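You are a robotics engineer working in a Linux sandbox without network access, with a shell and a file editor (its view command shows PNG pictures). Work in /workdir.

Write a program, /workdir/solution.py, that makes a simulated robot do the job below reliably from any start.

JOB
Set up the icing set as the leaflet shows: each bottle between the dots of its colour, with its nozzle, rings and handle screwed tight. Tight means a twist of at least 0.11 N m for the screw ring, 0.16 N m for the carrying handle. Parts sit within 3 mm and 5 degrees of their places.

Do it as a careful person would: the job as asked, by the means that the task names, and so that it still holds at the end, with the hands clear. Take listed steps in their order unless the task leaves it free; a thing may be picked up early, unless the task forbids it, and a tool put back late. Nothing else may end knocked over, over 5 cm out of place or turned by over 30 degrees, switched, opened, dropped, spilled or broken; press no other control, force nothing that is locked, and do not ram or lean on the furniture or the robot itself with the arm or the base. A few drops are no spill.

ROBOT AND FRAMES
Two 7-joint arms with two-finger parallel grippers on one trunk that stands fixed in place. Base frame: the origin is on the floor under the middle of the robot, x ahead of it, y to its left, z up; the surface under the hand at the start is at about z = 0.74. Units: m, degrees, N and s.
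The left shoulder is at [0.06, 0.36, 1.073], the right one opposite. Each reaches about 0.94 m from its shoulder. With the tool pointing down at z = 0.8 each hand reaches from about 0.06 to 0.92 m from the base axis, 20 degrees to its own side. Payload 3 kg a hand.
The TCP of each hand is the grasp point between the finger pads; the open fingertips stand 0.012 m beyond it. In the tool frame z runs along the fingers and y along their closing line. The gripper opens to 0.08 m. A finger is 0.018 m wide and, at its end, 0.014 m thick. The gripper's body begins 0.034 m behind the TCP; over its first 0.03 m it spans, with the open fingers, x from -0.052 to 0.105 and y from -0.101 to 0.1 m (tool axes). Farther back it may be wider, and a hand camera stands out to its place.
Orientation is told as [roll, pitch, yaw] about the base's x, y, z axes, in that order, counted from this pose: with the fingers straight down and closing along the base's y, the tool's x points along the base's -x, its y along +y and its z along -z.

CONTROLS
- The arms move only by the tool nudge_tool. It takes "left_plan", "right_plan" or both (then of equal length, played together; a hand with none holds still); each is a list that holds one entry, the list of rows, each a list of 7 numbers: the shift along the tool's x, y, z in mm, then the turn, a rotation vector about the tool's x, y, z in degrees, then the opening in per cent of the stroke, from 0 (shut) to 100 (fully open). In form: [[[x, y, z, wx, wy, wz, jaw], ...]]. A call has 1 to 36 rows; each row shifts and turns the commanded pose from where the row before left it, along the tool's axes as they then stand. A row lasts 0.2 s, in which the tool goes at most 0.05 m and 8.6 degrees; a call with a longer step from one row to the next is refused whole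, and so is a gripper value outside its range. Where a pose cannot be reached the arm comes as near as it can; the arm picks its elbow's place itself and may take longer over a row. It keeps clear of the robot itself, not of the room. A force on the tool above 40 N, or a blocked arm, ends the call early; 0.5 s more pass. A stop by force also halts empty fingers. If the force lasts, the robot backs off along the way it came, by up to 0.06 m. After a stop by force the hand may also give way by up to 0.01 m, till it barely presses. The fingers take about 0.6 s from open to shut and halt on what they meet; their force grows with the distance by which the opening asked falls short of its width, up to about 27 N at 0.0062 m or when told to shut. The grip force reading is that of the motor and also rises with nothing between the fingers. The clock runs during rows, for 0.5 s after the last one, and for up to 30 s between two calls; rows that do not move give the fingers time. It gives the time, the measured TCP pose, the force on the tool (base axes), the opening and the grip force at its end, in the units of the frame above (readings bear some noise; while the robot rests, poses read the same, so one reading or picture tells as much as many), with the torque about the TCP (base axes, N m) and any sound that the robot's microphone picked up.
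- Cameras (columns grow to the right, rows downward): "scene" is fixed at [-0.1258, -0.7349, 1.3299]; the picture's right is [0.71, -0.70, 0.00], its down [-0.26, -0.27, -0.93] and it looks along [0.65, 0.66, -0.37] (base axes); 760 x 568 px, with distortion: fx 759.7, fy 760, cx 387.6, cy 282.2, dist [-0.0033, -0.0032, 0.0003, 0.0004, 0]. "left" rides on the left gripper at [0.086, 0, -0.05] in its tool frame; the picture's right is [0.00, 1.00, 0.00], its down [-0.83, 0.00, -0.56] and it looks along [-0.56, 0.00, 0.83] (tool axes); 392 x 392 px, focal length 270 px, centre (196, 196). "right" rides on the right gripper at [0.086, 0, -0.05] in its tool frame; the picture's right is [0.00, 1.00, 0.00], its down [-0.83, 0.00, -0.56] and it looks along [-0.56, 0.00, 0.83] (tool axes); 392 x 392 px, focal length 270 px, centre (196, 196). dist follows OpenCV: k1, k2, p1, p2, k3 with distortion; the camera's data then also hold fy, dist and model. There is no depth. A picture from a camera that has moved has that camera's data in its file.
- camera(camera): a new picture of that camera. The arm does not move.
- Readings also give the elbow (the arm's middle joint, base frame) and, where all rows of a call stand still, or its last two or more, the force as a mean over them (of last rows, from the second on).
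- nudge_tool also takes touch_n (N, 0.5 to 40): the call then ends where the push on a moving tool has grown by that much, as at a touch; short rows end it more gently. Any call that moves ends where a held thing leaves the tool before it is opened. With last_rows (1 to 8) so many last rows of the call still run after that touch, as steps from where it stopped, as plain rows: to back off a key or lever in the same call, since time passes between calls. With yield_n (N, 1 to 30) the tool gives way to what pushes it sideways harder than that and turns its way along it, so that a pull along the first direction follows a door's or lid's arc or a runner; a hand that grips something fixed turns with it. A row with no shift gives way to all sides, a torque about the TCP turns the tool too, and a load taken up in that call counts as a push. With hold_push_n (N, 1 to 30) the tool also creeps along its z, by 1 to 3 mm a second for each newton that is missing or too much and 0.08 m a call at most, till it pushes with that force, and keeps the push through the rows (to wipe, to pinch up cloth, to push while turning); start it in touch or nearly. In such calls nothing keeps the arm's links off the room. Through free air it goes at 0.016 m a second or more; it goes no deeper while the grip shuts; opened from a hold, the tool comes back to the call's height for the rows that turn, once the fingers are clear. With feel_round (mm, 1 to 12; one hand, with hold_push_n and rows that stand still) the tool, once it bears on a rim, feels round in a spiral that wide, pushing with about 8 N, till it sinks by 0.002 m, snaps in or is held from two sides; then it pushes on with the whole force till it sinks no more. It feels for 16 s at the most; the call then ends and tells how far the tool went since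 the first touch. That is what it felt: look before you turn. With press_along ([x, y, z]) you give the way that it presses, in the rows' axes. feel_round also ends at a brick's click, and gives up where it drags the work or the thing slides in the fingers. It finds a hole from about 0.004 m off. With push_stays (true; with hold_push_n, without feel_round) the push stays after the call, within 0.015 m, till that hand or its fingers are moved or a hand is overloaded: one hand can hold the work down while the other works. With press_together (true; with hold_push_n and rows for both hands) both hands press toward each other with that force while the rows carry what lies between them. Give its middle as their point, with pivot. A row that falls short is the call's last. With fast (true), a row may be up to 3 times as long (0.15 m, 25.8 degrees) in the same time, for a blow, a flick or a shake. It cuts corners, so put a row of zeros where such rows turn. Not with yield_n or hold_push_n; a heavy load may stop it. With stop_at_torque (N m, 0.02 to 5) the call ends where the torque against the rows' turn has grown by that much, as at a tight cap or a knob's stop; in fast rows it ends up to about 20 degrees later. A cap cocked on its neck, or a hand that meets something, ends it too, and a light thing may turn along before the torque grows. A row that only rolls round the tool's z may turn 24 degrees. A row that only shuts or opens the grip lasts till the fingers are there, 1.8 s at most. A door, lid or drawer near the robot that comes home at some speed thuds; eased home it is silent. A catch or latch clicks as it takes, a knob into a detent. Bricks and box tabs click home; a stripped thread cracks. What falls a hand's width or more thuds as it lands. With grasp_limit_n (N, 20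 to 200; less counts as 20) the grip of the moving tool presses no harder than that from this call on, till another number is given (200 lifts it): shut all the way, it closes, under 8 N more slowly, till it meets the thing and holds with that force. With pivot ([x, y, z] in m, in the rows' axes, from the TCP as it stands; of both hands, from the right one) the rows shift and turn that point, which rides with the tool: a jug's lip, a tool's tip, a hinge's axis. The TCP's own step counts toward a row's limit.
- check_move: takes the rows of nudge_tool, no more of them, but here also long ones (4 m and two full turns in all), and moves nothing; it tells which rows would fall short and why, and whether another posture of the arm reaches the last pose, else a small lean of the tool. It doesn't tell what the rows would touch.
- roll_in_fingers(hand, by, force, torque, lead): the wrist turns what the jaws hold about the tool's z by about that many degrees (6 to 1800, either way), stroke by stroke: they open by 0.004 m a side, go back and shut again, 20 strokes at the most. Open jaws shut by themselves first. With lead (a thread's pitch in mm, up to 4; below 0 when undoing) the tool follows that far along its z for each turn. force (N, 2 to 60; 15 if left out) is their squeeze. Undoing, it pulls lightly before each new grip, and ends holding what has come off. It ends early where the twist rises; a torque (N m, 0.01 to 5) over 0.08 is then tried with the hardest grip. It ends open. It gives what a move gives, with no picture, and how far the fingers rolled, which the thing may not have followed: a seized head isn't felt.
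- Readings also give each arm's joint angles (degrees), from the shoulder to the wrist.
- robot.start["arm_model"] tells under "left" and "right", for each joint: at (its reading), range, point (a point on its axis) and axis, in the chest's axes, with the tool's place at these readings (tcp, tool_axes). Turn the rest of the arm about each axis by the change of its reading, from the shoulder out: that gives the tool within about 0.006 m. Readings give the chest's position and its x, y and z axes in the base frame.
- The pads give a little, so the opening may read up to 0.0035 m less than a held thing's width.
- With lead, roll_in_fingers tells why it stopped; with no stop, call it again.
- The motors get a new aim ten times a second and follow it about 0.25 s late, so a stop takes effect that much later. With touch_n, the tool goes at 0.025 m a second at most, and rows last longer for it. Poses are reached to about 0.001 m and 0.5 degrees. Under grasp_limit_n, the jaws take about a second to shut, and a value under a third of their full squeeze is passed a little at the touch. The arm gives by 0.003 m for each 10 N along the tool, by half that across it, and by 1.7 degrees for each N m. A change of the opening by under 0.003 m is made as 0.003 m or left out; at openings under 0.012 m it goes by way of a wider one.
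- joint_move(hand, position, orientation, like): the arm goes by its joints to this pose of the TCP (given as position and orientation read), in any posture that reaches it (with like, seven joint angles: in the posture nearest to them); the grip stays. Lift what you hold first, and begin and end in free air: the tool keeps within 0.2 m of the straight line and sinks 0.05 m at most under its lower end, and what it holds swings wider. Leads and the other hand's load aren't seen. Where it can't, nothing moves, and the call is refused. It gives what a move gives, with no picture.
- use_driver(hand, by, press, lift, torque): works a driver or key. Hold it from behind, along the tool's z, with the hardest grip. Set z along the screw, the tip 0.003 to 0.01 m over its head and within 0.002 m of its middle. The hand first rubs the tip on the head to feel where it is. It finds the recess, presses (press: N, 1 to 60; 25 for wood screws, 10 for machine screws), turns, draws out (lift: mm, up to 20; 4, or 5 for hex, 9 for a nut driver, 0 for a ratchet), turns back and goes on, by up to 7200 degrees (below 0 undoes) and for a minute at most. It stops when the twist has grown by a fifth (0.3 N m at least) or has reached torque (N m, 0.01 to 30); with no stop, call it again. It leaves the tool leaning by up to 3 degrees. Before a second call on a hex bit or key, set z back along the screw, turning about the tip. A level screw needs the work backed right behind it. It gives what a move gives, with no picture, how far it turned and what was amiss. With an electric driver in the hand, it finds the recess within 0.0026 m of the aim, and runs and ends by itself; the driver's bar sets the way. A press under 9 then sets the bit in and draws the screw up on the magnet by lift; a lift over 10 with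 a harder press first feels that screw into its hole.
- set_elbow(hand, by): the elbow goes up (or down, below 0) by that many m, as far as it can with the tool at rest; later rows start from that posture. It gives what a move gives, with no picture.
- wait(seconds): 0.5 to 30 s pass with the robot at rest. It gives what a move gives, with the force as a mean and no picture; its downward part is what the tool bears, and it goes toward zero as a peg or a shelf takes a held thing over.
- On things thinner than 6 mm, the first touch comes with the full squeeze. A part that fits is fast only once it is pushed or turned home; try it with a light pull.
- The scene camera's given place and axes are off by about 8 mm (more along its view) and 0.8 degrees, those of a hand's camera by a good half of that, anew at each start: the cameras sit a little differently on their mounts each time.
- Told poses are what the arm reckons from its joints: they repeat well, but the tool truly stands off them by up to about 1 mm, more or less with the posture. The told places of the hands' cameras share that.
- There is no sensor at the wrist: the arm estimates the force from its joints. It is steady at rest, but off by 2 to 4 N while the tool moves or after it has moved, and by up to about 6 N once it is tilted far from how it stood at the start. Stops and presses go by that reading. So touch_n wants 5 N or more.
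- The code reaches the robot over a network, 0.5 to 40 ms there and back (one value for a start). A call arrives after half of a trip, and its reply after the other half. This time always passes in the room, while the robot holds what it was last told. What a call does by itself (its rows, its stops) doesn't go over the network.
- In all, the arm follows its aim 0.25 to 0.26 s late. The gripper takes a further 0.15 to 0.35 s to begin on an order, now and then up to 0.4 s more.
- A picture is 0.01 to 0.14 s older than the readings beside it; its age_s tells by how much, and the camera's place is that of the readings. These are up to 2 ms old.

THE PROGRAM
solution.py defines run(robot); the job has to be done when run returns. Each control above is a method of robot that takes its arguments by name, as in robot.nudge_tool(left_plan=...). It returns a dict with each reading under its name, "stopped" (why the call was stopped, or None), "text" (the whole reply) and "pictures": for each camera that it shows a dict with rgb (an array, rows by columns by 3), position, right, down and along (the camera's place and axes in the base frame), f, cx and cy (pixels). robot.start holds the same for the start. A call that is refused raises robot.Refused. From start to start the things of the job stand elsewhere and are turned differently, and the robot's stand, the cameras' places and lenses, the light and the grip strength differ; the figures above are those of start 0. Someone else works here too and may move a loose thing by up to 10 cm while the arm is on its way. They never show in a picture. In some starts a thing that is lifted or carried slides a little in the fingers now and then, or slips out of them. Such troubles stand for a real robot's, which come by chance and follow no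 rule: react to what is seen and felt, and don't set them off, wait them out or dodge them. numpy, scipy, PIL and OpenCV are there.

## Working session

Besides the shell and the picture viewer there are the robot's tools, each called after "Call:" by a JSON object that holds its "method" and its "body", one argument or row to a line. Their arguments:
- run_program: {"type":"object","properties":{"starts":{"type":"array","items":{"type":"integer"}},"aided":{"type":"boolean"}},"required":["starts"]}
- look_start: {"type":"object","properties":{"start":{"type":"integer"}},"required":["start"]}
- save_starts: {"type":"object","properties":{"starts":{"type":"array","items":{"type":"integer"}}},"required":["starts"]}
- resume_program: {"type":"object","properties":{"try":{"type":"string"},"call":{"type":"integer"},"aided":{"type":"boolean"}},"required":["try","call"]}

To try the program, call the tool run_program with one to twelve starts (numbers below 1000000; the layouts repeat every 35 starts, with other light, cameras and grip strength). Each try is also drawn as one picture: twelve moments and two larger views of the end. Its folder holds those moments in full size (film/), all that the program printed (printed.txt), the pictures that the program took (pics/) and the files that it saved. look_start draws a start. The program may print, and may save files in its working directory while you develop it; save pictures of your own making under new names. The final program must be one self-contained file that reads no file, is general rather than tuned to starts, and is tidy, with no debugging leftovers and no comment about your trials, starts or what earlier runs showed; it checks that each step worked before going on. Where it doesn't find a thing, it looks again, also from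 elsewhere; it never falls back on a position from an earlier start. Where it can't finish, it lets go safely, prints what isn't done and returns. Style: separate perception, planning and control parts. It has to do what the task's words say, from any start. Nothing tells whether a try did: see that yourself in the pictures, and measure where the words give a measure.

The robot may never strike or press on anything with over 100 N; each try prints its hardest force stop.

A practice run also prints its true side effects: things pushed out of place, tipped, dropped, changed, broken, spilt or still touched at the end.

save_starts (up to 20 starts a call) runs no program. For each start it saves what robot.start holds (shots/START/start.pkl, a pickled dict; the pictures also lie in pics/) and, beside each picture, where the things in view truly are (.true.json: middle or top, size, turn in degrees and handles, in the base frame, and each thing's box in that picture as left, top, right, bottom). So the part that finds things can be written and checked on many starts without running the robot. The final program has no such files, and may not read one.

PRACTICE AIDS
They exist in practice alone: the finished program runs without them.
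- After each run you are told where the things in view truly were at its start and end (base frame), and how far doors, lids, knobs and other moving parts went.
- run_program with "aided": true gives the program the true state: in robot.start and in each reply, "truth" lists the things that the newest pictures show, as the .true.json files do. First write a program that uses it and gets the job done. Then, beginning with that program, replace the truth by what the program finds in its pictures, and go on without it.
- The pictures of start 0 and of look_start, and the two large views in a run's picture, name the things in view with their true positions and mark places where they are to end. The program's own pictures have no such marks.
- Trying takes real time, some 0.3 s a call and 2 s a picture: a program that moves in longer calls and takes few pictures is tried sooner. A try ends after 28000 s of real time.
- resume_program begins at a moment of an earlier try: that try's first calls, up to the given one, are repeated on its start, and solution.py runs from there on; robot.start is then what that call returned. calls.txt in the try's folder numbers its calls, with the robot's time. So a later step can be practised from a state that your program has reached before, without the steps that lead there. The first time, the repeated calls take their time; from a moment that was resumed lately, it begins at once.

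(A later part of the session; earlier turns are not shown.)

```bash
cd /workdir && cat src/p5_find.py
```

```text
def find_table(views):
    """The outline of the blue table top, as a convex polygon."""
    grid = table_grid(TABLE, 0.006, x=(0.2, 1.2), y=(-0.8, 0.9))
    blue = np.max([sample(view.shows("table"), view.project(grid)) * view.sees(view.project(grid))
                   for view in views], 0) > 0.7
    labels, _ = ndimage.label(ndimage.binary_opening(blue, iterations=3))
    cells = grid[labels == 1 + np.bincount(labels.ravel())[1:].argmax()][:, :2]
    return cells[hull(cells)]


def find_leaflet(views):
    """The middle of the leaflet's foot edge, with x pointing behind it: a pale strip with table before it."""
    step = 0.004
    grid = table_grid(TABLE, step, x=(0.45, 1.05))
    uvs = [view.project(grid) for view in views]
    table, pale = (np.max([sample(view.shows(c), uv) * view.sees(uv) for view, uv in zip(views, uvs)], 0)
                   for c in ("table", "white"))
    evidence = (pale * (1 - table) - table).astype(np.float32)
    cells = np.dstack([*np.mgrid[-64:65, -64:65] * step, np.zeros((129, 129))])
    best = (0.35, None)
    for direction in range(-44, 45, 2):
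        behind, aside, _ = np.moveaxis(cells @ turn(UP, direction), 2, 0)
        board = (behind > 0) & (behind < 0.024) & (abs(aside) < LEAFLET_WIDTH / 2)
        around = (behind > -0.016) & (behind < 0.024) & (abs(aside) < LEAFLET_WIDTH / 2 + 0.03) & ~board
        kernel = (board / board.sum() - around / around.sum()) / 2
        score = cv2.filter2D(evidence, -1, kernel.astype(np.float32), borderType=cv2.BORDER_CONSTANT)
        if score.max() > best[0]:
            best = (score.max(), Pose(grid.reshape(-1, 3)[score.argmax()], turn(UP, direction)))
    return best[1]


class Kind:
    """What a sort of part looks like and how it can come to rest.

    patch holds points of its coloured portion and size that portion's radius; rests holds, for each way of
    resting, the tilt, the height of the patch's middle and the headings that look different. Upright comes first.
    spins holds the turns about its own axis that look different.
    """

    def __init__(self, name, shape, patch, size, rests, spins=(0,)):
        self.name, self.shape, self.patch, self.size, self.rests, self.spins = name, shape, patch, size, rests, spins
        self.middle = vec(0, 0, patch[:, 2].mean())

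    def resting(self, middle, tilt, direction):
        R = turn(UP, direction) @ turn((0, 1, 0), tilt)
        return Pose(middle - R @ self.middle, R)


KINDS = {kind.name: kind for kind in (
    Kind("bottle", BOTTLE, box((-0.014, 0, 0.014), (-0.014, 0, 0.014), (0.05, 0.06, 0.07)), 0.022,
         [(0, 0.06, range(0, 90, 10)), (90, 0.022, range(0, 360, 10))], (0, 30, 60)),
    Kind("ring", RING, circle(0.0145, 0.0077, 12), 0.016,
         [(0, 0.0077, (0,)), (180, 0.0077, (0,)), (90, 0.0164, range(0, 360, 15))]),
    Kind("nozzle", NOZZLE, np.vstack([circle(0.004, z, 6) for z in (0.012, 0.018, 0.024)]), 0.010,
         [(0, 0.018, (0,)), (106, 0.009, range(0, 360, 15))]),
    Kind("handle", HANDLE, np.vstack([circle(0.009, z, 8) for z in (0.122, 0.128, 0.134)]), 0.015,
         [(0, 0.128, (0,))] + [(tilt, 0.016, range(0, 360, 6)) for tilt in (87.5, 94, 81)]),
    Kind("rack", RACK, box(np.linspace(-0.1, 0.1, 9), (-0.02, 0.02), (RACK_HEIGHT,)), 0.09,
         [(0, RACK_HEIGHT, range(0, 180, 4))]))}


def agreement(views, cues, points):
    """The summed and the number of the views' cues at some points; a cue is a picture with NaN where it says nothing."""
    values = np.array([sample(cue, view.project(points)) for view, cue in zip(views, cues)])
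    return np.nansum(values, 0), np.isfinite(values).sum(0)


def level_spots(views, cues, z, size):
    """The places at one height where the views' cues agree on a patch of some size, best first."""
    step = 0.003
    grid = table_grid(z, step)
    total, count = agreement(views, cues, grid)
    agreed = (total / np.maximum(count, 1)) ** 2
    n = int(size / step) + 1
    radius = np.hypot(*np.mgrid[-2 * n:2 * n + 1, -2 * n:2 * n + 1]) * step / size
    inner, share = masked_mean(agreed, count > 0, radius <= 1)
    outer, _ = masked_mean(agreed, count > 0, (radius > 1.4) & (radius < 2))
    score = cv2.GaussianBlur((inner - 0.8 * outer) * ramp(share, 0.2, 0.6), (0, 0), 1.0)
    peaks = (score == ndimage.maximum_filter(score, 2 * n + 1)) & (score > 0.05)
    return grid[peaks][np.argsort(-score[peaks])]


def space_spots(views, cues, near, size):
    """The places in the space round a point where the views' cues agree on a patch of some size, best first."""
    step = size / 4
    span = np.arange(-0.2, 0.2, step)
    grid = np.stack(np.meshgrid(near[0] + span, near[1] + span, TABLE + np.arange(0, 0.19, step)), -1)
    total, count = agreement(views, cues, grid)
    agreed = (total / np.maximum(count, 2)) ** 2
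    inner, outer = (ndimage.gaussian_filter(agreed, blur, mode="constant") for blur in (2, 6))
    score = inner - 0.8 * outer
    peaks = (score == ndimage.maximum_filter(score, 9)) & (score > 0.04)
    return grid[peaks][np.argsort(-score[peaks])]


def best_shift(shape, pose, views, shifts, coarseness=0):
    """Of some shifts, the one at which a shape's outline runs best along the pictures' edges, as (score, pose)."""
    total, count = np.zeros(len(shifts)), 30
    for view in views:
        points, normals = shape.outline(pose, view, 3.0 + coarseness)
        keep = view.in_sight(pose @ points)
        if keep.any():
            nx, ny = normals[keep].T
            grain = view.sample_shifted(view.grains[coarseness], pose @ points[keep], shifts)
            total += grain.reshape(len(shifts), -1) @ np.float32(np.c_[nx * nx - ny * ny, 2 * nx * ny]).ravel()
            count += keep.sum()
    return total.max() / count, pose.shifted(shifts[total.argmax()])


def slide_outline(shape, pose, views, reach):
    """Slides a shape level with the table to where it suits the pictures best."""
    step = max(1.2 * min(view.pixel_size(pose.p) for view in views), reach / 12)
    offsets = np.arange(-(reach // step), reach // step + 1) * step
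    return best_shift(shape, pose, views, box(offsets, offsets, (0,)))


def float_outline(shape, pose, views, reach, coarseness):
    """Shifts a shape above the table to where it suits the pictures best, and farthest along their lines of sight."""
    rays = np.array([unit(pose @ shape.middle - view.camera.p) for view in views])
    firmness, axes = np.linalg.eigh(1.05 * np.eye(3) - rays.T @ rays / len(rays))
    offsets = np.linspace(-reach, reach, 11)
    shifts = box(offsets, offsets, offsets) / np.sqrt(firmness) @ axes.T
    shifts = shifts[shifts[:, 2] > TABLE - 0.003 - (pose @ shape.points)[:, 2].min()]
    return best_shift(shape, pose, views, shifts, coarseness) if len(shifts) else (-1.0, pose)


def tumble(kind, spot, views):
    """The few poses, of any attitude, in which a part with its coloured patch near a spot suits the pictures best."""
    def ranked(poses, reach, coarseness, count):
        floated = [float_outline(kind.shape, pose, views, reach, coarseness) for pose in poses]
        return [pose for _, pose in sorted(floated, key=lambda f: -f[0])[:count]]

    def nudged(pose, step):
        for angles in box((-step, 0, step), (-step, 0, step), (-2 * step, 0, 2 * step) if kind.spins[1:] else (0,)):
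            R = Rotation.from_rotvec(angles, degrees=True).as_matrix()
            yield pose @ Pose(kind.middle - R @ kind.middle, R)

    poses = [kind.resting(spot, tilt, direction) @ Pose(0 * UP, turn(UP, spin))
             for tilt in range(0, 181, 15) for spin in kind.spins
             for direction in np.linspace(0, 360, int(24 * np.sin(np.radians(tilt))) + 1, endpoint=False)]
    poses = ranked(poses, kind.size, 2, 8)
    poses += ranked([pose @ Pose(2 * kind.shape.middle, turn((0, 1, 0), 180)) for pose in poses[:4]], kind.size, 2, 4)
    for step, reach, coarseness, count in ((7.5, kind.size / 2.5, 1, 6), (3.7, kind.size / 6, 0, 4)):
        poses = ranked([ranked(nudged(pose, step), reach, coarseness, 1)[0] for pose in poses], reach, coarseness, count)
    return poses


def is_upright(pose):
    return pose.axis[2] > 0.97


def share_in_sight(shape, pose, view, blockers=()):
    return view.in_sight(pose @ shape.skin[::7], blockers).mean()


def best_views(shape, pose, views, blockers, count=3):
    """The few views that show a thing at a pose most fully and closely."""
    rated = [(share_in_sight(shape, pose, view, blockers), view) for view in views]
    rated.sort(key=lambda r: -r[0] ** 3 / r[1].pixel_size(pose.p))
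    return [view for share, view in rated if share > 0.2][:count]


def fit_held(part, grip, view):
    """Fits a part in the fingers, allowing for a slide downward or along the fingers."""
    guess = view.tool @ grip
    sag = unit(-UP + view.tool.R[:, 1] * view.tool.R[2, 1])
    fits = [fit_outline(part.shape, guess.shifted(sag * slide), [view], vec(0.001, 0.0006, 0.0015, 0.4, 1.5, 0.7),
                        7.0, view.tool.p, view.tool.R, held=True) for slide in (0, 0.004, 0.008, -0.004)]
    return max(zip(fits, (0.03, 0, 0, -0.03)), key=lambda f: f[0].support + f[1])[0]


class Part:
    """One loose thing.

    pose is None while its place is unknown, and last_seen then tells where to look first; seated is set once it
    is in its place in the set; close_views holds the pictures in which a fallen part was measured; misses counts
    the grasps that failed on it.
    """

    def __init__(self, kind, colour):
        self.kind, self.shape, self.colour = KINDS[kind], KINDS[kind].shape, colour
        self.name = f"{colour} {kind}" if kind in ("bottle", "nozzle") else kind
        self.pose, self.last_seen, self.seated = None, None, False
        self.close_views, self.misses = [], Counter()

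    @property
    def middle(self):
        return self.pose @ self.kind.middle

    def lose(self):
        self.last_seen = self.middle if self.pose else self.last_seen
        self.pose, self.seated, self.close_views = None, False, []


class Scene:
    """Where everything is believed to be."""

    HINTED, SEEN, FOUND, CERTAIN, BEYOND_DOUBT = 0.33, 0.45, 0.5, 0.76, 0.88

    def __init__(self):
        self.caddy = self.leaflet = self.table = None
        self.rack, self.handle = Part("rack", "wood"), Part("handle", "chocolate")
        self.bottles = {colour: Part("bottle", colour) for colour in COLOURS}
        self.nozzles = {colour: Part("nozzle", NOZZLE_FOR[colour]) for colour in COLOURS}
        self.rings = [Part("ring", "white") for _ in COLOURS]
        self.parts = [*self.bottles.values(), self.handle, *self.rings, *self.nozzles.values()]

    def others(self, part):
        return [other for other in self.parts if other is not part and other.pose is not None]

    def solids(self, without=None):
        """All known things but one, as (shape, pose) pairs."""
        things = [(part.shape, part.pose) for part in self.parts + [self.rack] if part is not without]
        things += [(shape, pose) for shape, pose in ((CADDY, self.caddy), (LEAFLET, self.leaflet)) if shape is not without]
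        return [(shape, pose) for shape, pose in things if pose is not None]

    def on_rack(self, along, height):
        """The two places that a point of the rack may have, as the rack may stand either way round."""
        return [Pose(self.rack.pose @ vec(way * along, 0, height)) for way in (1, -1) if self.rack.pose]

    def pocket(self, colour):
        return self.caddy @ POCKETS[COLOURS.index(colour)]

    def on_neck(self, colour, height):
        return Pose(self.bottles[colour].pose @ (height * UP))

    def on_stud(self, height):
        return Pose(self.caddy @ ((CADDY_HEIGHT + height) * UP))

    def on_table(self, point, margin=0.0):
        behind, aside, _ = self.leaflet.inverse() @ point
        hidden = behind > -margin and abs(aside) < LEAFLET_WIDTH / 2 + margin
        return not hidden and depth_inside(self.table, point[None, :2])[0] > margin

    def floor_under(self, point):
        """The height above the table of the surface that a thing at this point would rest on."""
        if np.linalg.norm((point - self.caddy.p)[:2]) < CADDY_RADIUS:
            return CADDY_HEIGHT
        if self.rack.pose is not None and (np.abs(self.rack.pose.inverse() @ point) < (0.110, 0.028, 1)).all():
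            return RACK_HEIGHT
        return 0.0

    def sockets(self, part):
        """The poses in which the rack, the caddy or a bottle holds a part."""
        necks = [colour for colour, bottle in self.bottles.items() if bottle.seated]
        return {"rack": [],
                "bottle": [self.pocket(colour) for colour in COLOURS],
                "ring": [self.on_neck(colour, height) for colour in necks for height in (RING_START, RING_SEAT)],
                "nozzle": [hole for along in RACK_HOLES for hole in self.on_rack(along, RACK_HEIGHT - SPIGOT)]
                + [self.on_neck(colour, NECK_TOP - SPIGOT) for colour in necks],
                "handle": self.on_rack(RACK_PEG, RACK_HEIGHT) + [self.on_stud(HANDLE_START), self.on_stud(0)]
                }[part.kind.name]

    def refit(self, part, pose, views, height_slack=0.0007):
        """Fits a part near a pose; the support counts for less the less of it shows.

        A bare neck looks like a nozzle's flange, so only the cone tells that a nozzle is on a bottle.
        """
        blockers = self.solids(part)
        views = best_views(part.shape, pose, views, blockers)
        if not views:
            return Fit(pose, 0.0, 0.0)
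        reach = np.clip(0.003 / min(view.pixel_size(pose.p) for view in views), 3, 7)
        above = 0.0125 if part.kind.name == "nozzle" and pose.p[2] > TABLE + 0.08 else -1.0
        fit_from = partial(fit_outline, part.shape, views=views, reach=reach, blockers=blockers, above=above)
        if abs(pose.axis[2]) > 0.995:
            fit = fit_from(pose, spread=vec(0.003, 0.003, height_slack, 0.3, 0.3, 5))
        else:
            axes, roll = turn(UP, bearing(pose.axis)), 0.1 if abs(pose.axis[2]) < 0.1 else 4
            fit = fit_from(pose, spread=vec(0.003, 0.003, 0.004, roll, 4, 5), axes=axes)
            lowest = min(fit.pose @ part.shape.points, key=lambda point: point[2])
            if lowest[2] < TABLE - 0.001:
                rise = (TABLE - lowest[2]) * UP
                fit = fit_from(fit.pose.shifted(rise), spread=vec(0.003, 0.003, 0.0004, roll, 1, 5), axes=axes,
                               pivot=lowest + rise)
        fit.support *= ramp(fit.seen, 0.1, 0.35)
        return fit

    def measure(self, part, pose, views, height_slack=0.0007):
        """Fits a part that may stand a few millimetres off a pose."""
        seeing = best_views(part.shape, pose, views, self.solids(part))
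        starts = [pose, slide_outline(part.shape, pose, seeing, 0.005)[1]] if seeing else [pose]
        return max((self.refit(part, start, views, height_slack) for start in starts), key=lambda fit: fit.support)

    def strange_edges(self, part, view):
        """A cue to parts without a telling colour: how thick the edges lie that no known thing accounts for."""
        unknown = view.free.copy()
        holes = [hole @ circle(0.009, 0) for along in RACK_HOLES for hole in self.on_rack(along, RACK_HEIGHT)]
        bodies = holes + [peg @ PEG.points for peg in self.on_rack(RACK_PEG, RACK_HEIGHT)]
        for shape, pose in self.solids(part):
            if shape is RACK or shape is CADDY:
                bodies += [point[None] for point in pose @ shape.outline(pose, view, 1.0)[0]]
                bodies += [pose @ body for body in shape.bodies[1:]]
            else:
                bodies += [pose @ body for body in shape.bodies]
        for body in bodies:
            uv = view.project(body)
            polygon = np.round(uv[hull(uv)]).astype(np.int32)
            cv2.fillConvexPoly(unknown, polygon, 0)
            cv2.polylines(unknown, [np.vstack([polygon, polygon])], True, 0, 5)
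        edges, share = (cv2.GaussianBlur(np.float32(image), (0, 0), 3) for image in (view.edges * unknown, unknown))
        return np.float32(np.where((share > 0.25) & (view.free > 0), ramp(edges / (share + 0.2), 0.08, 0.35), np.nan))

    def cue_sets(self, part, views, fallen):
        """The cues to a part in some views: its colour, and for a fallen pale one strange edges as well."""
        sets = [[np.where(view.free, view.shows(part.colour), np.float32(np.nan)) for view in views]]
        if fallen and part.colour in ("silver", "white"):
            sets.insert(0, [self.strange_edges(part, view) for view in views])
        return sets

    def is_possible(self, part, pose, views, near):
        """Whether a part at a pose would be on the table, near where it is sought, and in sight."""
        point, blockers = pose @ part.kind.middle, self.solids(part)
        return (self.on_table(point, -0.05 * (point[2] > TABLE + 0.025) * (near is not None))
                and (near is None or np.linalg.norm((point - near)[:2]) < 0.2)
                and any(view.in_sight(pose @ part.kind.patch, blockers).mean() > 0.4 for view in views))

    def clashes(self, part, pose):
        """Whether a part at a pose would pass through another thing, other than by standing in a socket."""
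        skin = pose @ part.shape.skin[::3]
        return (all(np.linalg.norm(socket.p - pose.p) > 1.7 * part.kind.size for socket in self.sockets(part))
                and any(shape.encloses(other.inverse() @ skin).mean() > 0.1 for shape, other in self.solids(part)
                        if np.linalg.norm(other @ shape.middle - skin[0]) < shape.radius + 2 * part.shape.radius))

    def is_borne(self, part, pose):
        """Whether a part at a pose touches the table or another thing."""
        things = np.vstack([other @ shape.skin for shape, other in self.solids(part)])
        return ((pose @ part.shape.points)[:, 2].min() < TABLE + 0.005
                or block_distance(part.shape.boxes, pose.inverse() @ things) < 0.006)

    def cue_share(self, part, pose, views, cues):
        patch, blockers = pose @ part.kind.patch, self.solids(part)
        values = np.concatenate([sample(cue, view.project(patch))[view.in_sight(patch, blockers)]
                                 for view, cue in zip(views, cues)])
        return np.nansum(values) / max(np.isfinite(values).sum(), 1)

    def slid(self, part, trials, views, reach):
        """The best few poses when each trial, a list of poses at one place, is slid to suit the pictures."""
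        slid = []
        for poses in trials:
            seeing = best_views(part.shape, poses[0], views, self.solids(part))
            if seeing:
                slid.append(max((slide_outline(part.shape, pose, seeing, reach) for pose in poses), key=lambda s: s[0]))
        return [pose for _, pose in sorted(slid, key=lambda s: -s[0])[:6]]

    def rested(self, part, views, cues, near, floor, rest):
        """Poses in which a part may rest in one way on one floor, at the places that some cues point to."""
        (tilt, height, directions), trials = rest, []
        for spot in level_spots(views, cues, TABLE + floor + height, part.kind.size)[:40]:
            poses = [part.kind.resting(spot, tilt, direction) for direction in directions]
            if (len(trials) < max(4, 12 // len(poses)) and self.is_possible(part, poses[0], views, near)
                    and (part is self.rack or any(self.floor_under(spot + d) == floor for d in circle(0.012, 0, 6)))):
                trials.append(poses)
        return self.slid(part, trials, views, min(0.6 * part.kind.size + 0.002, 0.02))

    def tumbled(self, part, views, cues, near):
        """Yields, for each place that some cues point to, the poses of any attitude that a part may have there."""
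        for spot in space_spots(views, cues, near, part.kind.size):
            pose = Pose(spot - part.kind.middle)
            if self.is_possible(part, pose, views, near):
                yield tumble(part.kind, spot, best_views(part.shape, pose, views, self.solids(part)) or views)

    def candidates(self, part, views, near=None):
        """Fits of a part in some views, best first. Odd ways of resting are tried only if the usual ones fail."""
        def consider(poses, bonus=0.0):
            for fit in (self.refit(part, pose, views) for pose in poses):
                share = max(self.cue_share(part, fit.pose, views, cues) for cues in cue_sets)
                witnesses = len(best_views(part.shape, fit.pose, views, self.solids(part)))
                fit.support = (fit.support + bonus) * ramp(share, 0.03, 0.3) * (0.75 if fallen and witnesses < 2 else 1)
                if self.is_possible(part, fit.pose, views, near) and not (
                        fallen and (self.clashes(part, fit.pose) or not self.is_borne(part, fit.pose))):
                    fits.append(fit)

        def best():
            return max([fit.support for fit in fits], default=0)

        fits, fallen = [], near is not None and len(views) > 1 and part is not self.rack
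        cue_sets, enough = self.cue_sets(part, views, fallen), self.BEYOND_DOUBT if fallen else self.CERTAIN
        known = [[pose] for pose in self.sockets(part) + [part.pose] if pose and self.is_possible(part, pose, views, near)]
        consider(self.slid(part, known, views, 0.004), 0.0 if fallen else 0.05)
        floors = (0.0,) if part is self.rack else (0.0, RACK_HEIGHT, CADDY_HEIGHT)
        for floor, cues in itertools.product(floors, cue_sets):
            for rest in part.kind.rests if best() < enough else ():
                consider(self.rested(part, views, cues, near, floor, rest))
                if part.kind.name != "ring" and best() > enough:
                    break
        patches = self.tumbled(part, views, cue_sets[0], near)
        for _ in range(2 * fallen):
            if best() < self.CERTAIN:
                consider(next(patches, []), -0.04)
        return sorted(fits, key=lambda fit: -fit.support)

    def find(self, part, views, near=None, least=FOUND):
        """Searches some views for a part and notes its pose if it is there."""
        fits = self.candidates(part, views, near) if views else []
        if fits and fits[0].support > least:
            part.pose = fits[0].pose
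            return True
        return False

    def confirm(self, part, views):
        """Measures a part anew where it is believed to be; False if it isn't seen there."""
        fit = self.measure(part, part.pose, views)
        if fit.support > self.SEEN:
            part.pose = fit.pose
        return fit.support > self.SEEN

    def confirm_caddy(self, views):
        """Measures the caddy anew where it is believed to be; False if it isn't seen there."""
        fit = max((fit_outline(CADDY, start, views, vec(0.002, 0.002, 0.0007, 0.05, 0.05, 0.5), 5.0,
                               blockers=self.solids(CADDY))
                   for start in (self.caddy, slide_outline(CADDY, self.caddy, views, 0.005)[1])),
                  key=lambda fit: fit.support)
        if fit.support > self.SEEN and fit.seen > 0.15:
            self.move_caddy(fit.pose)
            return True
        return False

    def move_caddy(self, pose):
        """Notes a new placement of the caddy, which takes along all that is seated on it."""
        for part in self.parts:
            if part.seated:
                part.pose = pose @ self.caddy.inverse() @ part.pose
        self.caddy = pose

    def update(self, views, without=None):
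        """Brings up to date the loose things that some views show well. Returns whether any of them has moved."""
        moved = False
        for part in [self.rack] + self.parts:
            if part is without or part.pose is None or part.seated:
                continue
            blockers = self.solids(part)
            if any(view.pixel_size(part.middle) < 0.0016 and share_in_sight(part.shape, part.pose, view) > 0.95
                   and view.in_sight(part.pose @ part.kind.patch, blockers).mean() > 0.8 for view in views):
                if self.measure(part, part.pose, views).support < self.SEEN:
                    moved, part.close_views = True, []
                    if not self.find(part, views, part.middle, 0.65) and len(views) > 1 and part is not self.rack:
                        part.lose()
        return moved

    def sightings(self, part, views, near):
        """Fits of a lost part in some views, made anew if the views show that its neighbours have moved."""
        fits = self.candidates(part, views, near)
        part.pose = fits[0].pose if fits and fits[0].support > self.FOUND else None
        moved, part.pose = self.update(views, part), None
        return self.candidates(part, views, near) if moved else fits

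    def read(self, views):
        """Finds the rack and every loose part, or at least a hint of where it may be."""
        for part in [self.rack] + self.parts:
            for fit in self.candidates(part, views)[:1]:
                part.pose = fit.pose if fit.support > self.HINTED else None
                if fit.support < self.FOUND and part is not self.rack:
                    part.lose()
```

```bash
cd /workdir && sed -n 1,270p src/p6_plan.py
```

```text
# ----------------------------------------------------------------------------------------------------------------
# Planning
# ----------------------------------------------------------------------------------------------------------------

def shoulder(side):
    return vec(0.06, 0.36 * SIDES[side], 1.073)


def parking_pose(side):
    return Pose(vec(0.34, 0.47 * SIDES[side], 1.08), TOOL_DOWN)


def posture(side, tool):
    """For an arm with its elbow up: distance from shoulder to wrist, and the angles of the last three joints.

    A tool that lies nearly in the arm's own plane may bend backward, past the line of the forearm.
    """
    base, z = shoulder(side), tool.axis
    flange = tool.p - 0.2068 * z
    hinge = unit(np.cross(UP, flange - base))
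    for _ in range(3):
        line = flange - 0.088 * unit(np.cross(z, hinge)) - base
        stretch = np.linalg.norm(line)
        dip = np.arccos(np.clip((stretch ** 2 + 0.3928 ** 2 - 0.3266 ** 2) / (2 * stretch * 0.3928), -1, 1)) + 0.211
        across = unit(np.cross(UP, line))
        forearm = (np.cos(dip) * line + np.sin(dip) * np.cross(across, line)) / stretch
        hinge = np.cross(forearm, z)
        bend, twist = np.degrees([np.arctan2(hinge @ across, forearm @ z), np.arcsin(across @ z)])
        if -90 < bend < 15 and abs(twist) < 10:
            hinge = across
        else:
            hinge, bend = unit(hinge), angle_between(forearm, z)
            twist = np.degrees(np.arctan2(np.cross(across, hinge) @ forearm, across @ hinge))
    roll = np.degrees(np.arctan2(hinge @ tool.R[:, 0], hinge @ tool.R[:, 1]))
    middle = 45 * SIDES[side]
    return stretch, twist, bend, middle + wrap(roll - middle)


def strain(side, tool):
    """How awkward a tool pose is for an arm; infinite where it is out of reach."""
    stretch, twist, bend, roll = posture(side, tool)
    twist, off_middle = abs(twist), abs(roll - 45 * SIDES[side])
    if not (0.2 < stretch < 0.712 and twist < 125 and (-22 if twist < 10 else 15) < bend < 155 and off_middle < 157):
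        return np.inf
    return (2 * ramp(stretch, 0.685, 0.712) ** 2 + ramp(stretch, 0.33, 0.2) + ramp(off_middle, 110, 157)
            + 0.3 * off_middle / 160 + ramp(twist, 60, 125) + ramp(bend, 120, 155)
            + ramp(bend, 35, 15) * (0.3 + ramp(twist, 2, 12)) + ramp(bend, 0, -22)
            + 2 * ramp(tool.backed(0.2).p[0], 0.25, 0.15) * ramp(SIDES[side] * tool.backed(0.2).p[1], 0.1, -0.1))


def gripper_blocks(opening):
    """The gripper as boxes (low corner, high corner) in the tool frame: fingertips, fingers, then the body."""
    fingers = [((-0.009, 0, -0.007), (0.009, 0.0145, 0.011)), ((-0.011, 0.008, -0.020), (0.011, 0.028, -0.007)),
               ((-0.014, 0.016, -0.034), (0.014, 0.042, -0.020))]
    blocks = [np.sort((np.array(f) + vec(0, opening / 2, 0)) * vec(1, side, 1), 0) for f in fingers for side in (-1, 1)]
    return np.array(blocks + [((-0.036, -0.101, -0.11), (0.036, 0.101, -0.034)),
                              ((-0.052, -0.05, -0.11), (0.107, 0.05, -0.034)),
                              ((-0.06, -0.06, -0.27), (0.06, 0.06, -0.11))])


def gripper_points(opening, step):
    return Shape([box(*block.T) for block in gripper_blocks(opening)], None, step=step).skin


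class Obstacles:
    """All that one hand has to keep clear of, as points, with the table as a plane.

    A wall stands along the table's left edge. The other hand is taken to be parked unless its pose is given.
    """

    HAND = gripper_points(0.05, 0.014)

    def __init__(self, scene, side, without=None, other_hand=None):
        clouds = [(other_hand or parking_pose(OTHER[side])) @ self.HAND]
        clouds += [pose @ shape.skin for shape, pose in scene.solids(without)]
        clouds += [pose @ PEG.skin for pose in scene.on_rack(RACK_PEG, RACK_HEIGHT)]
        if scene.table is not None:
            clouds.append(box(np.arange(0, 1.0, 0.03), (scene.table[:, 1].max(),), np.arange(TABLE, 1.3, 0.03)))
        self.points = np.vstack(clouds)

    def nearby(self, pose, blocks, reach=0.035):
        """The points round some boxes, in the boxes' frame."""
        local = (self.points - pose.p) @ pose.R
        return local[((local > blocks[:, 0].min(0) - reach) & (local < blocks[:, 1].max(0) + reach)).all(1)]

    def clearance(self, tool, opening, load=None, retreat=0.0):
        """The gap between the nearest obstacle and the gripper, swept back by retreat, or its load (part, grip).

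        What lies wholly below the fingertips, as the surface under a part does, doesn't count against them.
        """
        blocks = gripper_blocks(opening)
        blocks[:, 0, 2] -= retreat
        lowest = (blocks * tool.R[2]).min(1).sum(1)
        over_table = tool.p[2] + lowest - TABLE
        gap = min(over_table[2:].min() - 0.003, 1.0 if over_table[:2].min() > 0.0015 else 0.0)
        if gap > 0:
            local = self.nearby(tool, blocks)
            level = local[local @ tool.R[2] > lowest[:2].min() - 0.0012] if retreat else local
            gap = min(gap, block_distance(blocks[2:], local), block_distance(blocks[:2], level) + 0.002)
        if load is not None:
            shape, pose = load[0].shape, tool @ load[1]
            gap = min(gap, block_distance(shape.boxes, self.nearby(pose, shape.boxes)),
                      (pose @ shape.points)[:, 2].min() - TABLE)
        return gap


class Grasp:
    """A way to hold a part: how high on its axis, at what angle to it, the jaws' widths, and how far short of it.

    spin turns the closing line from a bottle's faces to its corners.
    """

    def __init__(self, height, angle, width, opening, short=0.0, spin=0):
        self.height, self.angle, self.width, self.opening, self.short = height, angle, width, opening, short
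        self.spin, self.key = spin, (height, angle, opening, short)

    def risk(self, part):
        return (self.opening - self.width < 0.01) + 1.5 * ramp(self.short, 0.003, 0.009) + part.misses[self.key]

    def tool(self, pose, around):
        """The tool's pose for a part at pose, turned about the part's axis by around."""
        held = Pose(self.height * UP, turn(UP, around + self.spin) @ turn((0, 1, 0), self.angle) @ TOOL_DOWN)
        return pose @ held.backed(self.short)


def both_ways(*angles):
    return sorted({way * angle for angle in angles for way in (-1, 1)}, key=abs)


def grasps_for(part, pose):
    """The grasps that suit a part as it rests; for an upright part the first one is straight from above."""
    kind, upright = part.kind.name, is_upright(pose)
    if kind == "bottle":
        sections = [(0.0439, 0)] + [(0.056, 45)] * int(min(abs(pose.R[2, :2])) > 0.4)
        return ([Grasp(0.071, a, 0.0439, 0.057) for a in both_ways(0, 8, 16, 28, 40)]
                + [Grasp(h, a, width, width + 0.011, short, spin) for width, spin in sections for short in (0, 0.012)
                   for h in (0.066, 0.045, 0.022) for a in both_ways(55, 68, 80, 90, 105, 125) if not upright])
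    if kind == "nozzle":
        return ([Grasp(0.0235 + abs(a) * 0.00008, a, 0.0164, w) for w in (0.034, 0.025)
                 for a in both_ways(0, 7, 14, 21, 28)] if pose.axis[2] > 0.5 else
                [Grasp(0.003, a, 0.0225, 0.037, 0.004) for a in both_ways(106, 113, 121, 129, 136, 150, 165, 180)]
                + [Grasp(0.018, a, 0.0164, 0.028, short) for short in (0.0055, 0.009)
                   for a in both_ways(55, 70, 82, 94, 106, 120, 135)])
    if kind == "handle":
        return ([Grasp(0.131, a, 0.0307, 0.05) for a in both_ways(0, 10, 20, 30, 45)]
                + [Grasp(h, a, width, width + 0.016, short) for short in (0.002, 0.006, 0.009)
                   for h, width in ((0.097, 0.009), (0.08, 0.009), (0.127, 0.0307), (0.06, 0.009))
                   for a in both_ways(63, 72, 81, 90, 99, 108) if not upright])
    if abs(pose.axis[2]) < 0.5:
        return [Grasp(0.007, a, 0.0332, 0.047, 0.002) for a in both_ways(50, 60, 70, 90, 110, 120, 130)]
    leans = both_ways(0, 8, 16, 24)
    return ([Grasp(0.015 + abs(a) * 0.0001, a, 0.0332, w) for w in (0.047, 0.040) for a in leans] if pose.axis[2] > 0 else
            [Grasp(0.0005 - abs(a) * 0.0001, 180 + a, 0.0332, w) for w in (0.047, 0.040) for a in leans])


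def laid(shape, point, tilt, direction):
    """The pose in which a tilted shape touches a level surface, with its middle over a point of it."""
    R = turn(UP, direction) @ turn((0, 1, 0), tilt)
    pose = Pose(point - R @ shape.middle, R)
    return pose.shifted((point[2] - (pose @ shape.points)[:, 2].min()) * UP)


class Move:
    """A planned transfer: the hand, its grasp, the tool's poses for taking and placing, and the part's goal.

    Where the goal lies in the air, onward is the other hand's move from there.
    """

    def __init__(self, cost, side, grasp, take, place, goal, onward=None):
        self.cost, self.side, self.grasp, self.take, self.place, self.goal = cost, side, grasp, take, place, goal
        self.onward = onward


class Stroke:
    """A planned draw or push with the shut fingertips: the hand, the tool's first and last pose, and the part's goal."""

    def __init__(self, cost, side, pushing, first, last, goal):
        self.cost, self.side, self.pushing, self.first, self.last, self.goal = cost, side, pushing, first, last, goal


class Planner:
    HOVER, STROKE_COST = 0.10, 12.0
    HANDY = vec(0.48, 0.02, TABLE)

    def __init__(self, scene):
        self.scene = scene

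    def stance(self, side, part, pose, grasp, obstacles, budget=np.inf, most_lean=180):
        """The best way (cost, tool pose) within a budget in which a hand can hold a part at a pose and get away."""
        options = []
        for around in range(0, 360, 90 if part.kind.name == "bottle" else 10):
            tool = grasp.tool(pose, around)
            lean = angle_between(tool.axis, -UP)
            if lean <= most_lean and 0.03 * min(lean, 30) < budget:
                options.append((strain(side, tool) + 0.03 * min(lean, 30), tool))
        best = (budget, None)
        for cost, tool in sorted(options, key=lambda o: o[0]):
            if cost >= best[0] - 0.02:
                break
            cost += max(strain(side, tool.backed(self.HOVER)) - strain(side, tool), 0)
            gap = obstacles.clearance(tool, grasp.opening, retreat=self.HOVER) if cost < best[0] else 0
            if gap > 0.002:
                best = min(best, (cost + 3 * ramp(gap, 0.014, 0.002) ** 2, tool), key=lambda b: b[0])
        return best

    def plan(self, part, goals, straight=False, start=None):
        """The best transfer of a part to one of some goals (cost, pose); straight keeps the tool on its axis."""
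        start = start or part.pose
        best = Move(self.STROKE_COST, None, None, None, None, None)
        for side in sorted(SIDES, key=lambda s: np.linalg.norm(start.p - shoulder(s))):
            obstacles = Obstacles(self.scene, side, part)
            for grasp in grasps_for(part, start):
                if straight and grasp.angle:
                    continue
                taking, take = self.stance(side, part, start, grasp, obstacles, best.cost - grasp.risk(part), 45)
                for extra, goal in goals if take else ():
                    spent = grasp.risk(part) + taking + extra
                    placing, place = self.stance(side, part, goal, grasp, obstacles, best.cost - spent)
                    if place:
                        best = Move(spent + placing, side, grasp, take, place, goal)
        return best if best.side else None

    def free_spots(self, part, count=3):
        """Bare places on the table that both hands reach well, as (cost, point), best first."""
        things = np.vstack([pose @ shape.skin[::3] for shape, pose in self.scene.solids(part)])
        spots = []
        for point in box(np.arange(0.40, 0.66, 0.02), np.arange(-0.16, 0.3, 0.02), (TABLE,)):
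            room = np.linalg.norm((things - point)[:, :2], axis=1).min()
            if room > 0.04 and self.scene.on_table(point, 0.04):
                spots.append((2 * ramp(room, 0.13, 0.04) + 3 * np.linalg.norm(point - self.HANDY), point))
        chosen = []
        for cost, point in sorted(spots, key=lambda s: s[0]):
            if len(chosen) < count and all(np.linalg.norm(point - other) > 0.06 for _, other in chosen):
                chosen.append((cost, point))
        return chosen

    def landing(self, side, part, grasp):
        """The best way (cost, tool pose, goal) in which a hand can stand a part up on a bare place, or None."""
        obstacles = Obstacles(self.scene, side, part)
        options = [(extra, *self.stance(side, part, Pose(point), grasp, obstacles), Pose(point))
                   for extra, point in self.free_spots(part)]
        return min(((extra + cost, tool, goal) for extra, cost, tool, goal in options if tool),
                   key=lambda o: o[0], default=None)

    def meeting(self, side, part, holds):
        """A pose in the air for a part that both hands hold; holds gives their tools' poses in the part's frame."""
        sides, options = (side, OTHER[side]), []
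        for point in box((0.44, 0.52), (-0.1, 0.0, 0.1), (0.88, 0.93, 0.98, 1.04)):
            for direction, tilt, spin in box((70, 90, 110), (50, 70, 90), range(0, 360, 30)):
                pose = Pose(point, turn(UP, -SIDES[side] * direction) @ turn((0, 1, 0), tilt) @ turn(UP, spin))
                cost = 6 * (point[2] - 0.88)
                for hand, hold in zip(sides, holds):
                    cost += strain(hand, pose @ hold) if cost < 4 else np.inf
                options.append((cost, pose))
        obstacles = [Obstacles(self.scene, hand, part) for hand in sides]
        for cost, pose in sorted(options, key=lambda o: o[0]):
            if cost < 4 and all(strain(hand, (pose @ hold).backed(self.HOVER)) < 3
                                and room.clearance(pose @ hold, 0.05, retreat=self.HOVER) > 0.025
                                for hand, hold, room in zip(sides, holds, obstacles)):
                return pose
        return None

    def plan_handover(self, part, start):
        """A transfer in which one hand holds a fallen part out, and the other takes it by its top and stands it up."""
        origin = Pose(0 * UP)
        top = grasps_for(part, origin)[0]
        top.opening = top.width + 0.011
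        approach = gripper_blocks(top.opening) - np.array([self.HOVER * UP, 0 * UP])
```

```bash
cd /workdir && sed -n 271,520p src/p6_plan.py
```

```text
        options = []
        for side in SIDES:
            obstacles = Obstacles(self.scene, side, part)
            for grasp in grasps_for(part, start):
                cost, take = self.stance(side, part, start, grasp, obstacles, 8.0, 45)
                for around in (90, 270) if take else ():
                    holds = grasp.tool(origin, 0), top.tool(origin, around)
                    giver = holds[1].inverse() @ holds[0] @ gripper_points(grasp.width, 0.005)
                    gaps = [block_distance(blocks, giver) for blocks in (approach, gripper_blocks(top.width))]
                    if min(gaps) > 0.0015:
                        options.append((cost + part.misses[grasp.key] + 2 * ramp(gaps[0], 0.008, 0.0015),
                                        side, grasp, take, holds))
        for cost, side, grasp, take, holds in sorted(options, key=lambda o: o[0])[:6]:
            pose, landing = self.meeting(side, part, holds), self.landing(OTHER[side], part, top)
            if pose and landing:
                onward = Move(landing[0], OTHER[side], top, pose @ holds[1], *landing[1:])
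                return Move(cost, side, grasp, take, pose @ holds[0], pose, onward)
        return None

    def plan_righting(self, part, start):
        """A transfer that stands a part up on a bare place; a ring on its edge is tipped onto either face."""
        kind, spots = part.kind.name, self.free_spots(part)
        if kind == "ring" and abs(start.axis[2]) < 0.5:
            goals = [(tilt / 70, laid(part.shape, spots[0][1], tilt, direction))
                     for tilt in (35, 48, 132, 145) for direction in range(0, 360, 45)]
        elif kind in ("ring", "nozzle") and start.axis[2] < 0.5:
            return self.plan_handover(part, start)
        else:
            goals = [(cost, Pose(point)) for cost, point in spots]
        return self.plan(part, goals, start=start)

    def plan_relay(self, part):
        """A transfer to a bare place: standing the part up there if it can, else laying it down handily."""
        move = self.plan_righting(part, part.pose)
        if move and move.cost < 4 or part.pose.axis[2] > 0.5:
            return move
        tilt = min((rest[0] for rest in part.kind.rests), key=lambda t: abs(t - angle_between(part.pose.axis, UP)))
        options = [(move.cost if move else np.inf, move)]
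        for (_, point), direction in itertools.product(self.free_spots(part, 2), (90, 270, 180, 0)):
            goal = laid(part.shape, point, tilt, direction)
            is_near = np.linalg.norm((part.middle - point)[:2]) < 0.04
            if is_near and angle_between(part.pose.axis, goal.axis) < 40:
                continue
            first = self.plan(part, [(0, goal.shifted(0.004 * UP))])
            second = first and self.plan_righting(part, goal)
            if second:
                options.append((max(first.cost, second.cost) + 0.1 * second.cost + (3 if is_near else 1), first))
                if second.cost < 2.5:
                    break
        return min(options, key=lambda o: o[0])[1]

    def plan_clearing(self, part, cost):
        """A loose neighbour that is worth moving aside, as a part could then be taken at well under some cost."""
        def cost_without(things):
            poses = [thing.pose for thing in things]
            for thing in things:
                thing.pose = None
            move = self.plan_relay(part) or self.plan_stroke(part)
            for thing, pose in zip(things, poses):
                thing.pose = pose
            return move.cost if move else np.inf

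        def distance(other):
            return np.linalg.norm((other.pose @ other.shape.points - part.middle)[:, :2], axis=1).min()

        near = [other for other in self.scene.others(part)
                if not other.seated and distance(other) < 0.05 + other.shape.height and self.plan_relay(other)]
        if not near or cost_without(near) + 1.5 >= cost:
            return None
        return min(near, key=lambda other: (cost_without([other]), distance(other) - other.shape.height))

    def ways_out(self, part):
        """The level strokes that run a part into nothing, as (way then left to open ground, direction, length)."""
        things = np.vstack([pose @ shape.skin for shape, pose in self.scene.solids(part)])
        things = things[things[:, 2] > (part.pose @ part.shape.points)[:, 2].min() + 0.004]
        grid = table_grid(TABLE, 0.01, x=(0.26, 1.0))[..., :2]
        room, headroom = (KDTree(points[:, :2]).query(grid)[0] for points in (things, things[things[:, 2] > TABLE + 0.06]))
        inside = depth_inside(self.scene.table, grid.reshape(-1, 2)).reshape(room.shape)
        reach = np.min([np.linalg.norm(grid - shoulder(side)[:2], axis=2) for side in SIDES], 0)
        passable = (room > 0.012) & (headroom > 0.035) & (inside > 0.02)
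        reached, way = passable & (room > 0.045) & (headroom > 0.125) & (reach < 0.7) & (inside > 0.04), 0 * room
        for _ in range(50):
            way += 0.01 * ~reached
            reached = ndimage.binary_dilation(reached, mask=passable)

        def gap(shift):
            return block_distance(part.shape.boxes, part.pose.shifted(shift).inverse() @ things)

        least, options = min(gap(0 * UP), 0.002) - 0.001, []
        inward = unit(self.HANDY - vec(*part.middle[:2], TABLE))
        for direction in (heading(angle) for angle in range(0, 360, 15)):
            for length in itertools.takewhile(lambda length: gap(length * direction) > least, np.arange(1, 16) * 0.01):
                cell = np.linalg.norm(grid - (part.middle + length * direction)[:2], axis=2).argmin()
                if length > 0.025:
                    effort = 0.1 * length * (2 - abs(direction @ part.pose.axis) - direction @ inward)
                    options.append((way.flat[cell] + effort, direction, length))
        return sorted(options, key=lambda o: o[0])

    def plan_stroke(self, part):
        """A stroke of the shut fingertips that brings a part that can't be grasped into the open.

        They press on its top and draw it, or else push it from behind, as always on the rack, which would slide along.
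        """
        skin, tips = part.pose @ part.shape.skin, box((-0.009, 0.009), (-0.012, 0.012), (0.011,))
        top = vec(*part.middle[:2], skin[np.linalg.norm((skin - part.middle)[:, :2], axis=1) < 0.006, 2].max())
        floor = self.scene.floor_under(part.pose @ part.shape.middle)
        with_part, without_part = ({side: Obstacles(self.scene, side, without) for side in SIDES}
                                   for without in (None, part))

        def clear(side, tool, obstacles):
            return strain(side, tool) < np.inf and obstacles[side].clearance(tool, 0, retreat=self.HOVER) > 0.003

        @cache
        def stances(pushing, *point):
            options = []
            for side, lean, toward, yaw in itertools.product(SIDES, range(0, 49, 12), *[range(0, 360, 30)] * 2):
                R = turn(heading(toward), lean) @ turn(UP, yaw) @ TOOL_DOWN
                lowest = R @ np.average(tips, 0, np.exp(-tips @ R[2] / 0.002))
                tool = Pose(point - (vec(*(R @ tips.mean(0))[:2], lowest[2]) if pushing else lowest), R)
                if ((lean or not toward) and clear(side, tool, with_part if pushing else without_part)
                        and strain(side, tool.backed(self.HOVER)) < 4):
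                    options.append((0.03 * lean + strain(side, tool), side, tool))
            return sorted(options, key=lambda o: o[0])[:40]

        strokes = []
        for way, direction, length in self.ways_out(part):
            run_up = ((top - skin) @ direction).max() + (0.026 if floor == RACK_HEIGHT else 0.02)
            behind = vec(*top[:2], TABLE + floor + 0.003) - run_up * direction
            strokes += [(way, False, top, direction, 0, length)] * (floor != RACK_HEIGHT)
            strokes += [(way + 0.03 + abs(aside), True, behind + aside * np.cross(UP, direction), direction, run_up, length)
                        for aside in (0, 0.006, -0.006)]
        for cost, pushing, point, direction, run_up, length in sorted(strokes, key=lambda s: s[0]):
            for _, side, tool in stances(pushing, *point):
                path = [tool.shifted(share * (run_up + length) * direction) for share in (1, 0.8, 0.6, 0.4, 0.2)]
                if all(clear(side, pose, without_part) for pose in path):
                    return Stroke(self.STROKE_COST + 30 * cost, side, pushing, tool, path[0],
                                  part.pose.shifted(length * direction))
        return None

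    def close_viewpoints(self, side, part):
        """Two tool poses from which the hand's camera sees a part closely, unhidden and from different sides."""
        skin, centre, options = part.pose @ part.shape.skin[::7], part.pose @ part.shape.middle, []
        for swing, elevation in itertools.product(range(-100, 81, 30), (55, 72)):
            tool = self.viewpoint(side, centre, 0.17 + part.shape.radius, swing, elevation)
            if tool:
                eye = tool @ CAMERA_PLACE
                hidden = np.any([shape.hides(pose.inverse() @ eye, pose.inverse() @ skin)
                                 for shape, pose in self.scene.solids(part)], 0).mean()
                options.append((3 * hidden + 3 * np.linalg.norm(eye - centre) + abs(swing) / 500, eye - centre, tool))
        pairs = [(a[0] + b[0] + ramp(angle_between(a[1], b[1]), 50, 10), [a[2], b[2]])
                 for a, b in itertools.combinations(options, 2)]
        return min(pairs, key=lambda pair: pair[0], default=(0, []))[1]

    def viewpoint(self, side, target, distance, swing=0, elevation=65):
        """A tool pose from which the hand's camera looks at a point, as near to the wish as is possible."""
        obstacles = Obstacles(self.scene, side)
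        outward = bearing(target - shoulder(side))
        for easing in np.linspace(0, 1, 6):
            for farther in (0, 0.05, 0.1):
                direction = outward + SIDES[side] * swing * (1 - 0.5 * easing)
                steepness = elevation + (40 - elevation) * easing
                R = turn(UP, direction) @ turn((0, 1, 0), steepness + CAMERA_PITCH - 90) @ TOOL_DOWN
                along = R @ vec(-np.sin(np.radians(CAMERA_PITCH)), 0, np.cos(np.radians(CAMERA_PITCH)))
                tool = Pose(target - along * (distance + farther) - R @ CAMERA_PLACE, R)
                if strain(side, tool) < 2 and obstacles.clearance(tool, STROKE) > 0.028:
                    return tool
        return None

    def route(self, side, start, end, opening, load, other_hand):
        """A path of poses from start to end that clears everything, going as low as that allows."""
        obstacles = Obstacles(self.scene, side, load and load[0], other_hand)
        at_start, at_end = (min(obstacles.clearance(pose, opening, load) - 0.003, 0.022) for pose in (start, end))
        low, top = sorted((start.p[2], end.p[2]))
        options = [[start, end]]
        for pull in (0, 0.12):
            for z in np.arange(top if pull else low + 0.02, max(top, 1.06) + 0.021, 0.02):
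                lifted = [Pose(vec(*pose.p[:2], max(z, pose.p[2])), pose.R) for pose in (start, end)]
                via = [pose.shifted(vec(-pull, 0, 0)) for pose in lifted] if pull else []
                options.append([start, lifted[0], *via, lifted[1], end])
        best = (-np.inf, None)
        for corners in options:
            legs = [Leg(a, b, side) for a, b in zip(corners, corners[1:])]
            spare = np.inf
            for pose in (leg.at(t) for leg in legs for t in leg.samples()):
                wanted = min([0.022] + [gap + 0.5 * np.linalg.norm((pose.p - ref.p)[:2])
                                        for gap, ref in ((at_start, start), (at_end, end))])
                spare = min(spare, obstacles.clearance(pose, opening, load) - wanted,
                            max(0.714, posture(side, start)[0]) - posture(side, pose)[0])
                if spare <= best[0]:
                    break
            if spare >= 0:
                return legs
            best = max(best, (spare, legs), key=lambda b: b[0])
        return best[1]


class Leg:
    """A straight stretch of a path.

    Given an arm's side, the tool turns the way round that its wrist allows, and on its way to another lean it bows
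    toward the shoulder as far as it must to keep out of the forearm's line.
    """

    def __init__(self, start, end, side=None):
        self.start, self.end, self.bow = start, end, 0 * UP
        self.leans = [turn_between(-UP, pose.axis) for pose in (start, end)]
        self.yaws = [bearing(-(Rotation.from_rotvec(-lean).as_matrix() @ pose.R)[:, 0])
                     for lean, pose in zip(self.leans, (start, end))]
        outward = [bearing(pose.backed(0.2).p - shoulder(side)) - posture(side, pose)[3] if side else 0
                   for pose in (start, end)]
        expected = outward[1] - outward[0]
        self.yaws[1] = self.yaws[0] + expected + wrap(self.yaws[1] - self.yaws[0] - expected)
        if side and angle_between(start.axis, end.axis) > 40:
            across = unit(np.cross(UP, self.at(0.5).backed(0.2).p - shoulder(side)))
            self.bow = min((np.radians(angle) * across for angle in (0, 12, 24, 36)), key=partial(self.toil, side))
        self.length = np.linalg.norm(end.p - start.p)
        self.angle = max(self.at(t).gap(self.at(t + 0.1))[1] for t in (0, 0.45, 0.9)) * 10

    def toil(self, side, bow):
        strains = [min(strain(side, self.at(t, bow)), 4) for t in np.linspace(0.1, 0.9, 9)]
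        return np.mean(strains) + 0.3 * np.linalg.norm(bow)

    def at(self, t, bow=None):
        lean = (1 - t) * self.leans[0] + t * self.leans[1] + np.sin(np.pi * t) * (self.bow if bow is None else bow)
        return Pose((1 - t) * self.start.p + t * self.end.p,
                    Rotation.from_rotvec(lean).as_matrix() @ turn(UP, (1 - t) * self.yaws[0] + t * self.yaws[1]) @ TOOL_DOWN)

    def samples(self):
        return np.linspace(0, 1, int(max(self.length / 0.025, self.angle / 12)) + 2)[1:]

    def rows(self, step, turn_step):
        """Poses one row apart, easing in and out."""
        need = max(self.length / step, self.angle / turn_step)
        if need < 0.3:
            return [self.end] if self.length > 1e-5 or self.angle > 1e-3 else []
        count = np.arange(int(np.ceil(need + 1.4)))
        pace = np.minimum((np.minimum(count, count[::-1]) + 0.5) / 1.3, 1)
        return [self.at(t) for t in np.cumsum(pace) / pace.sum()]
```

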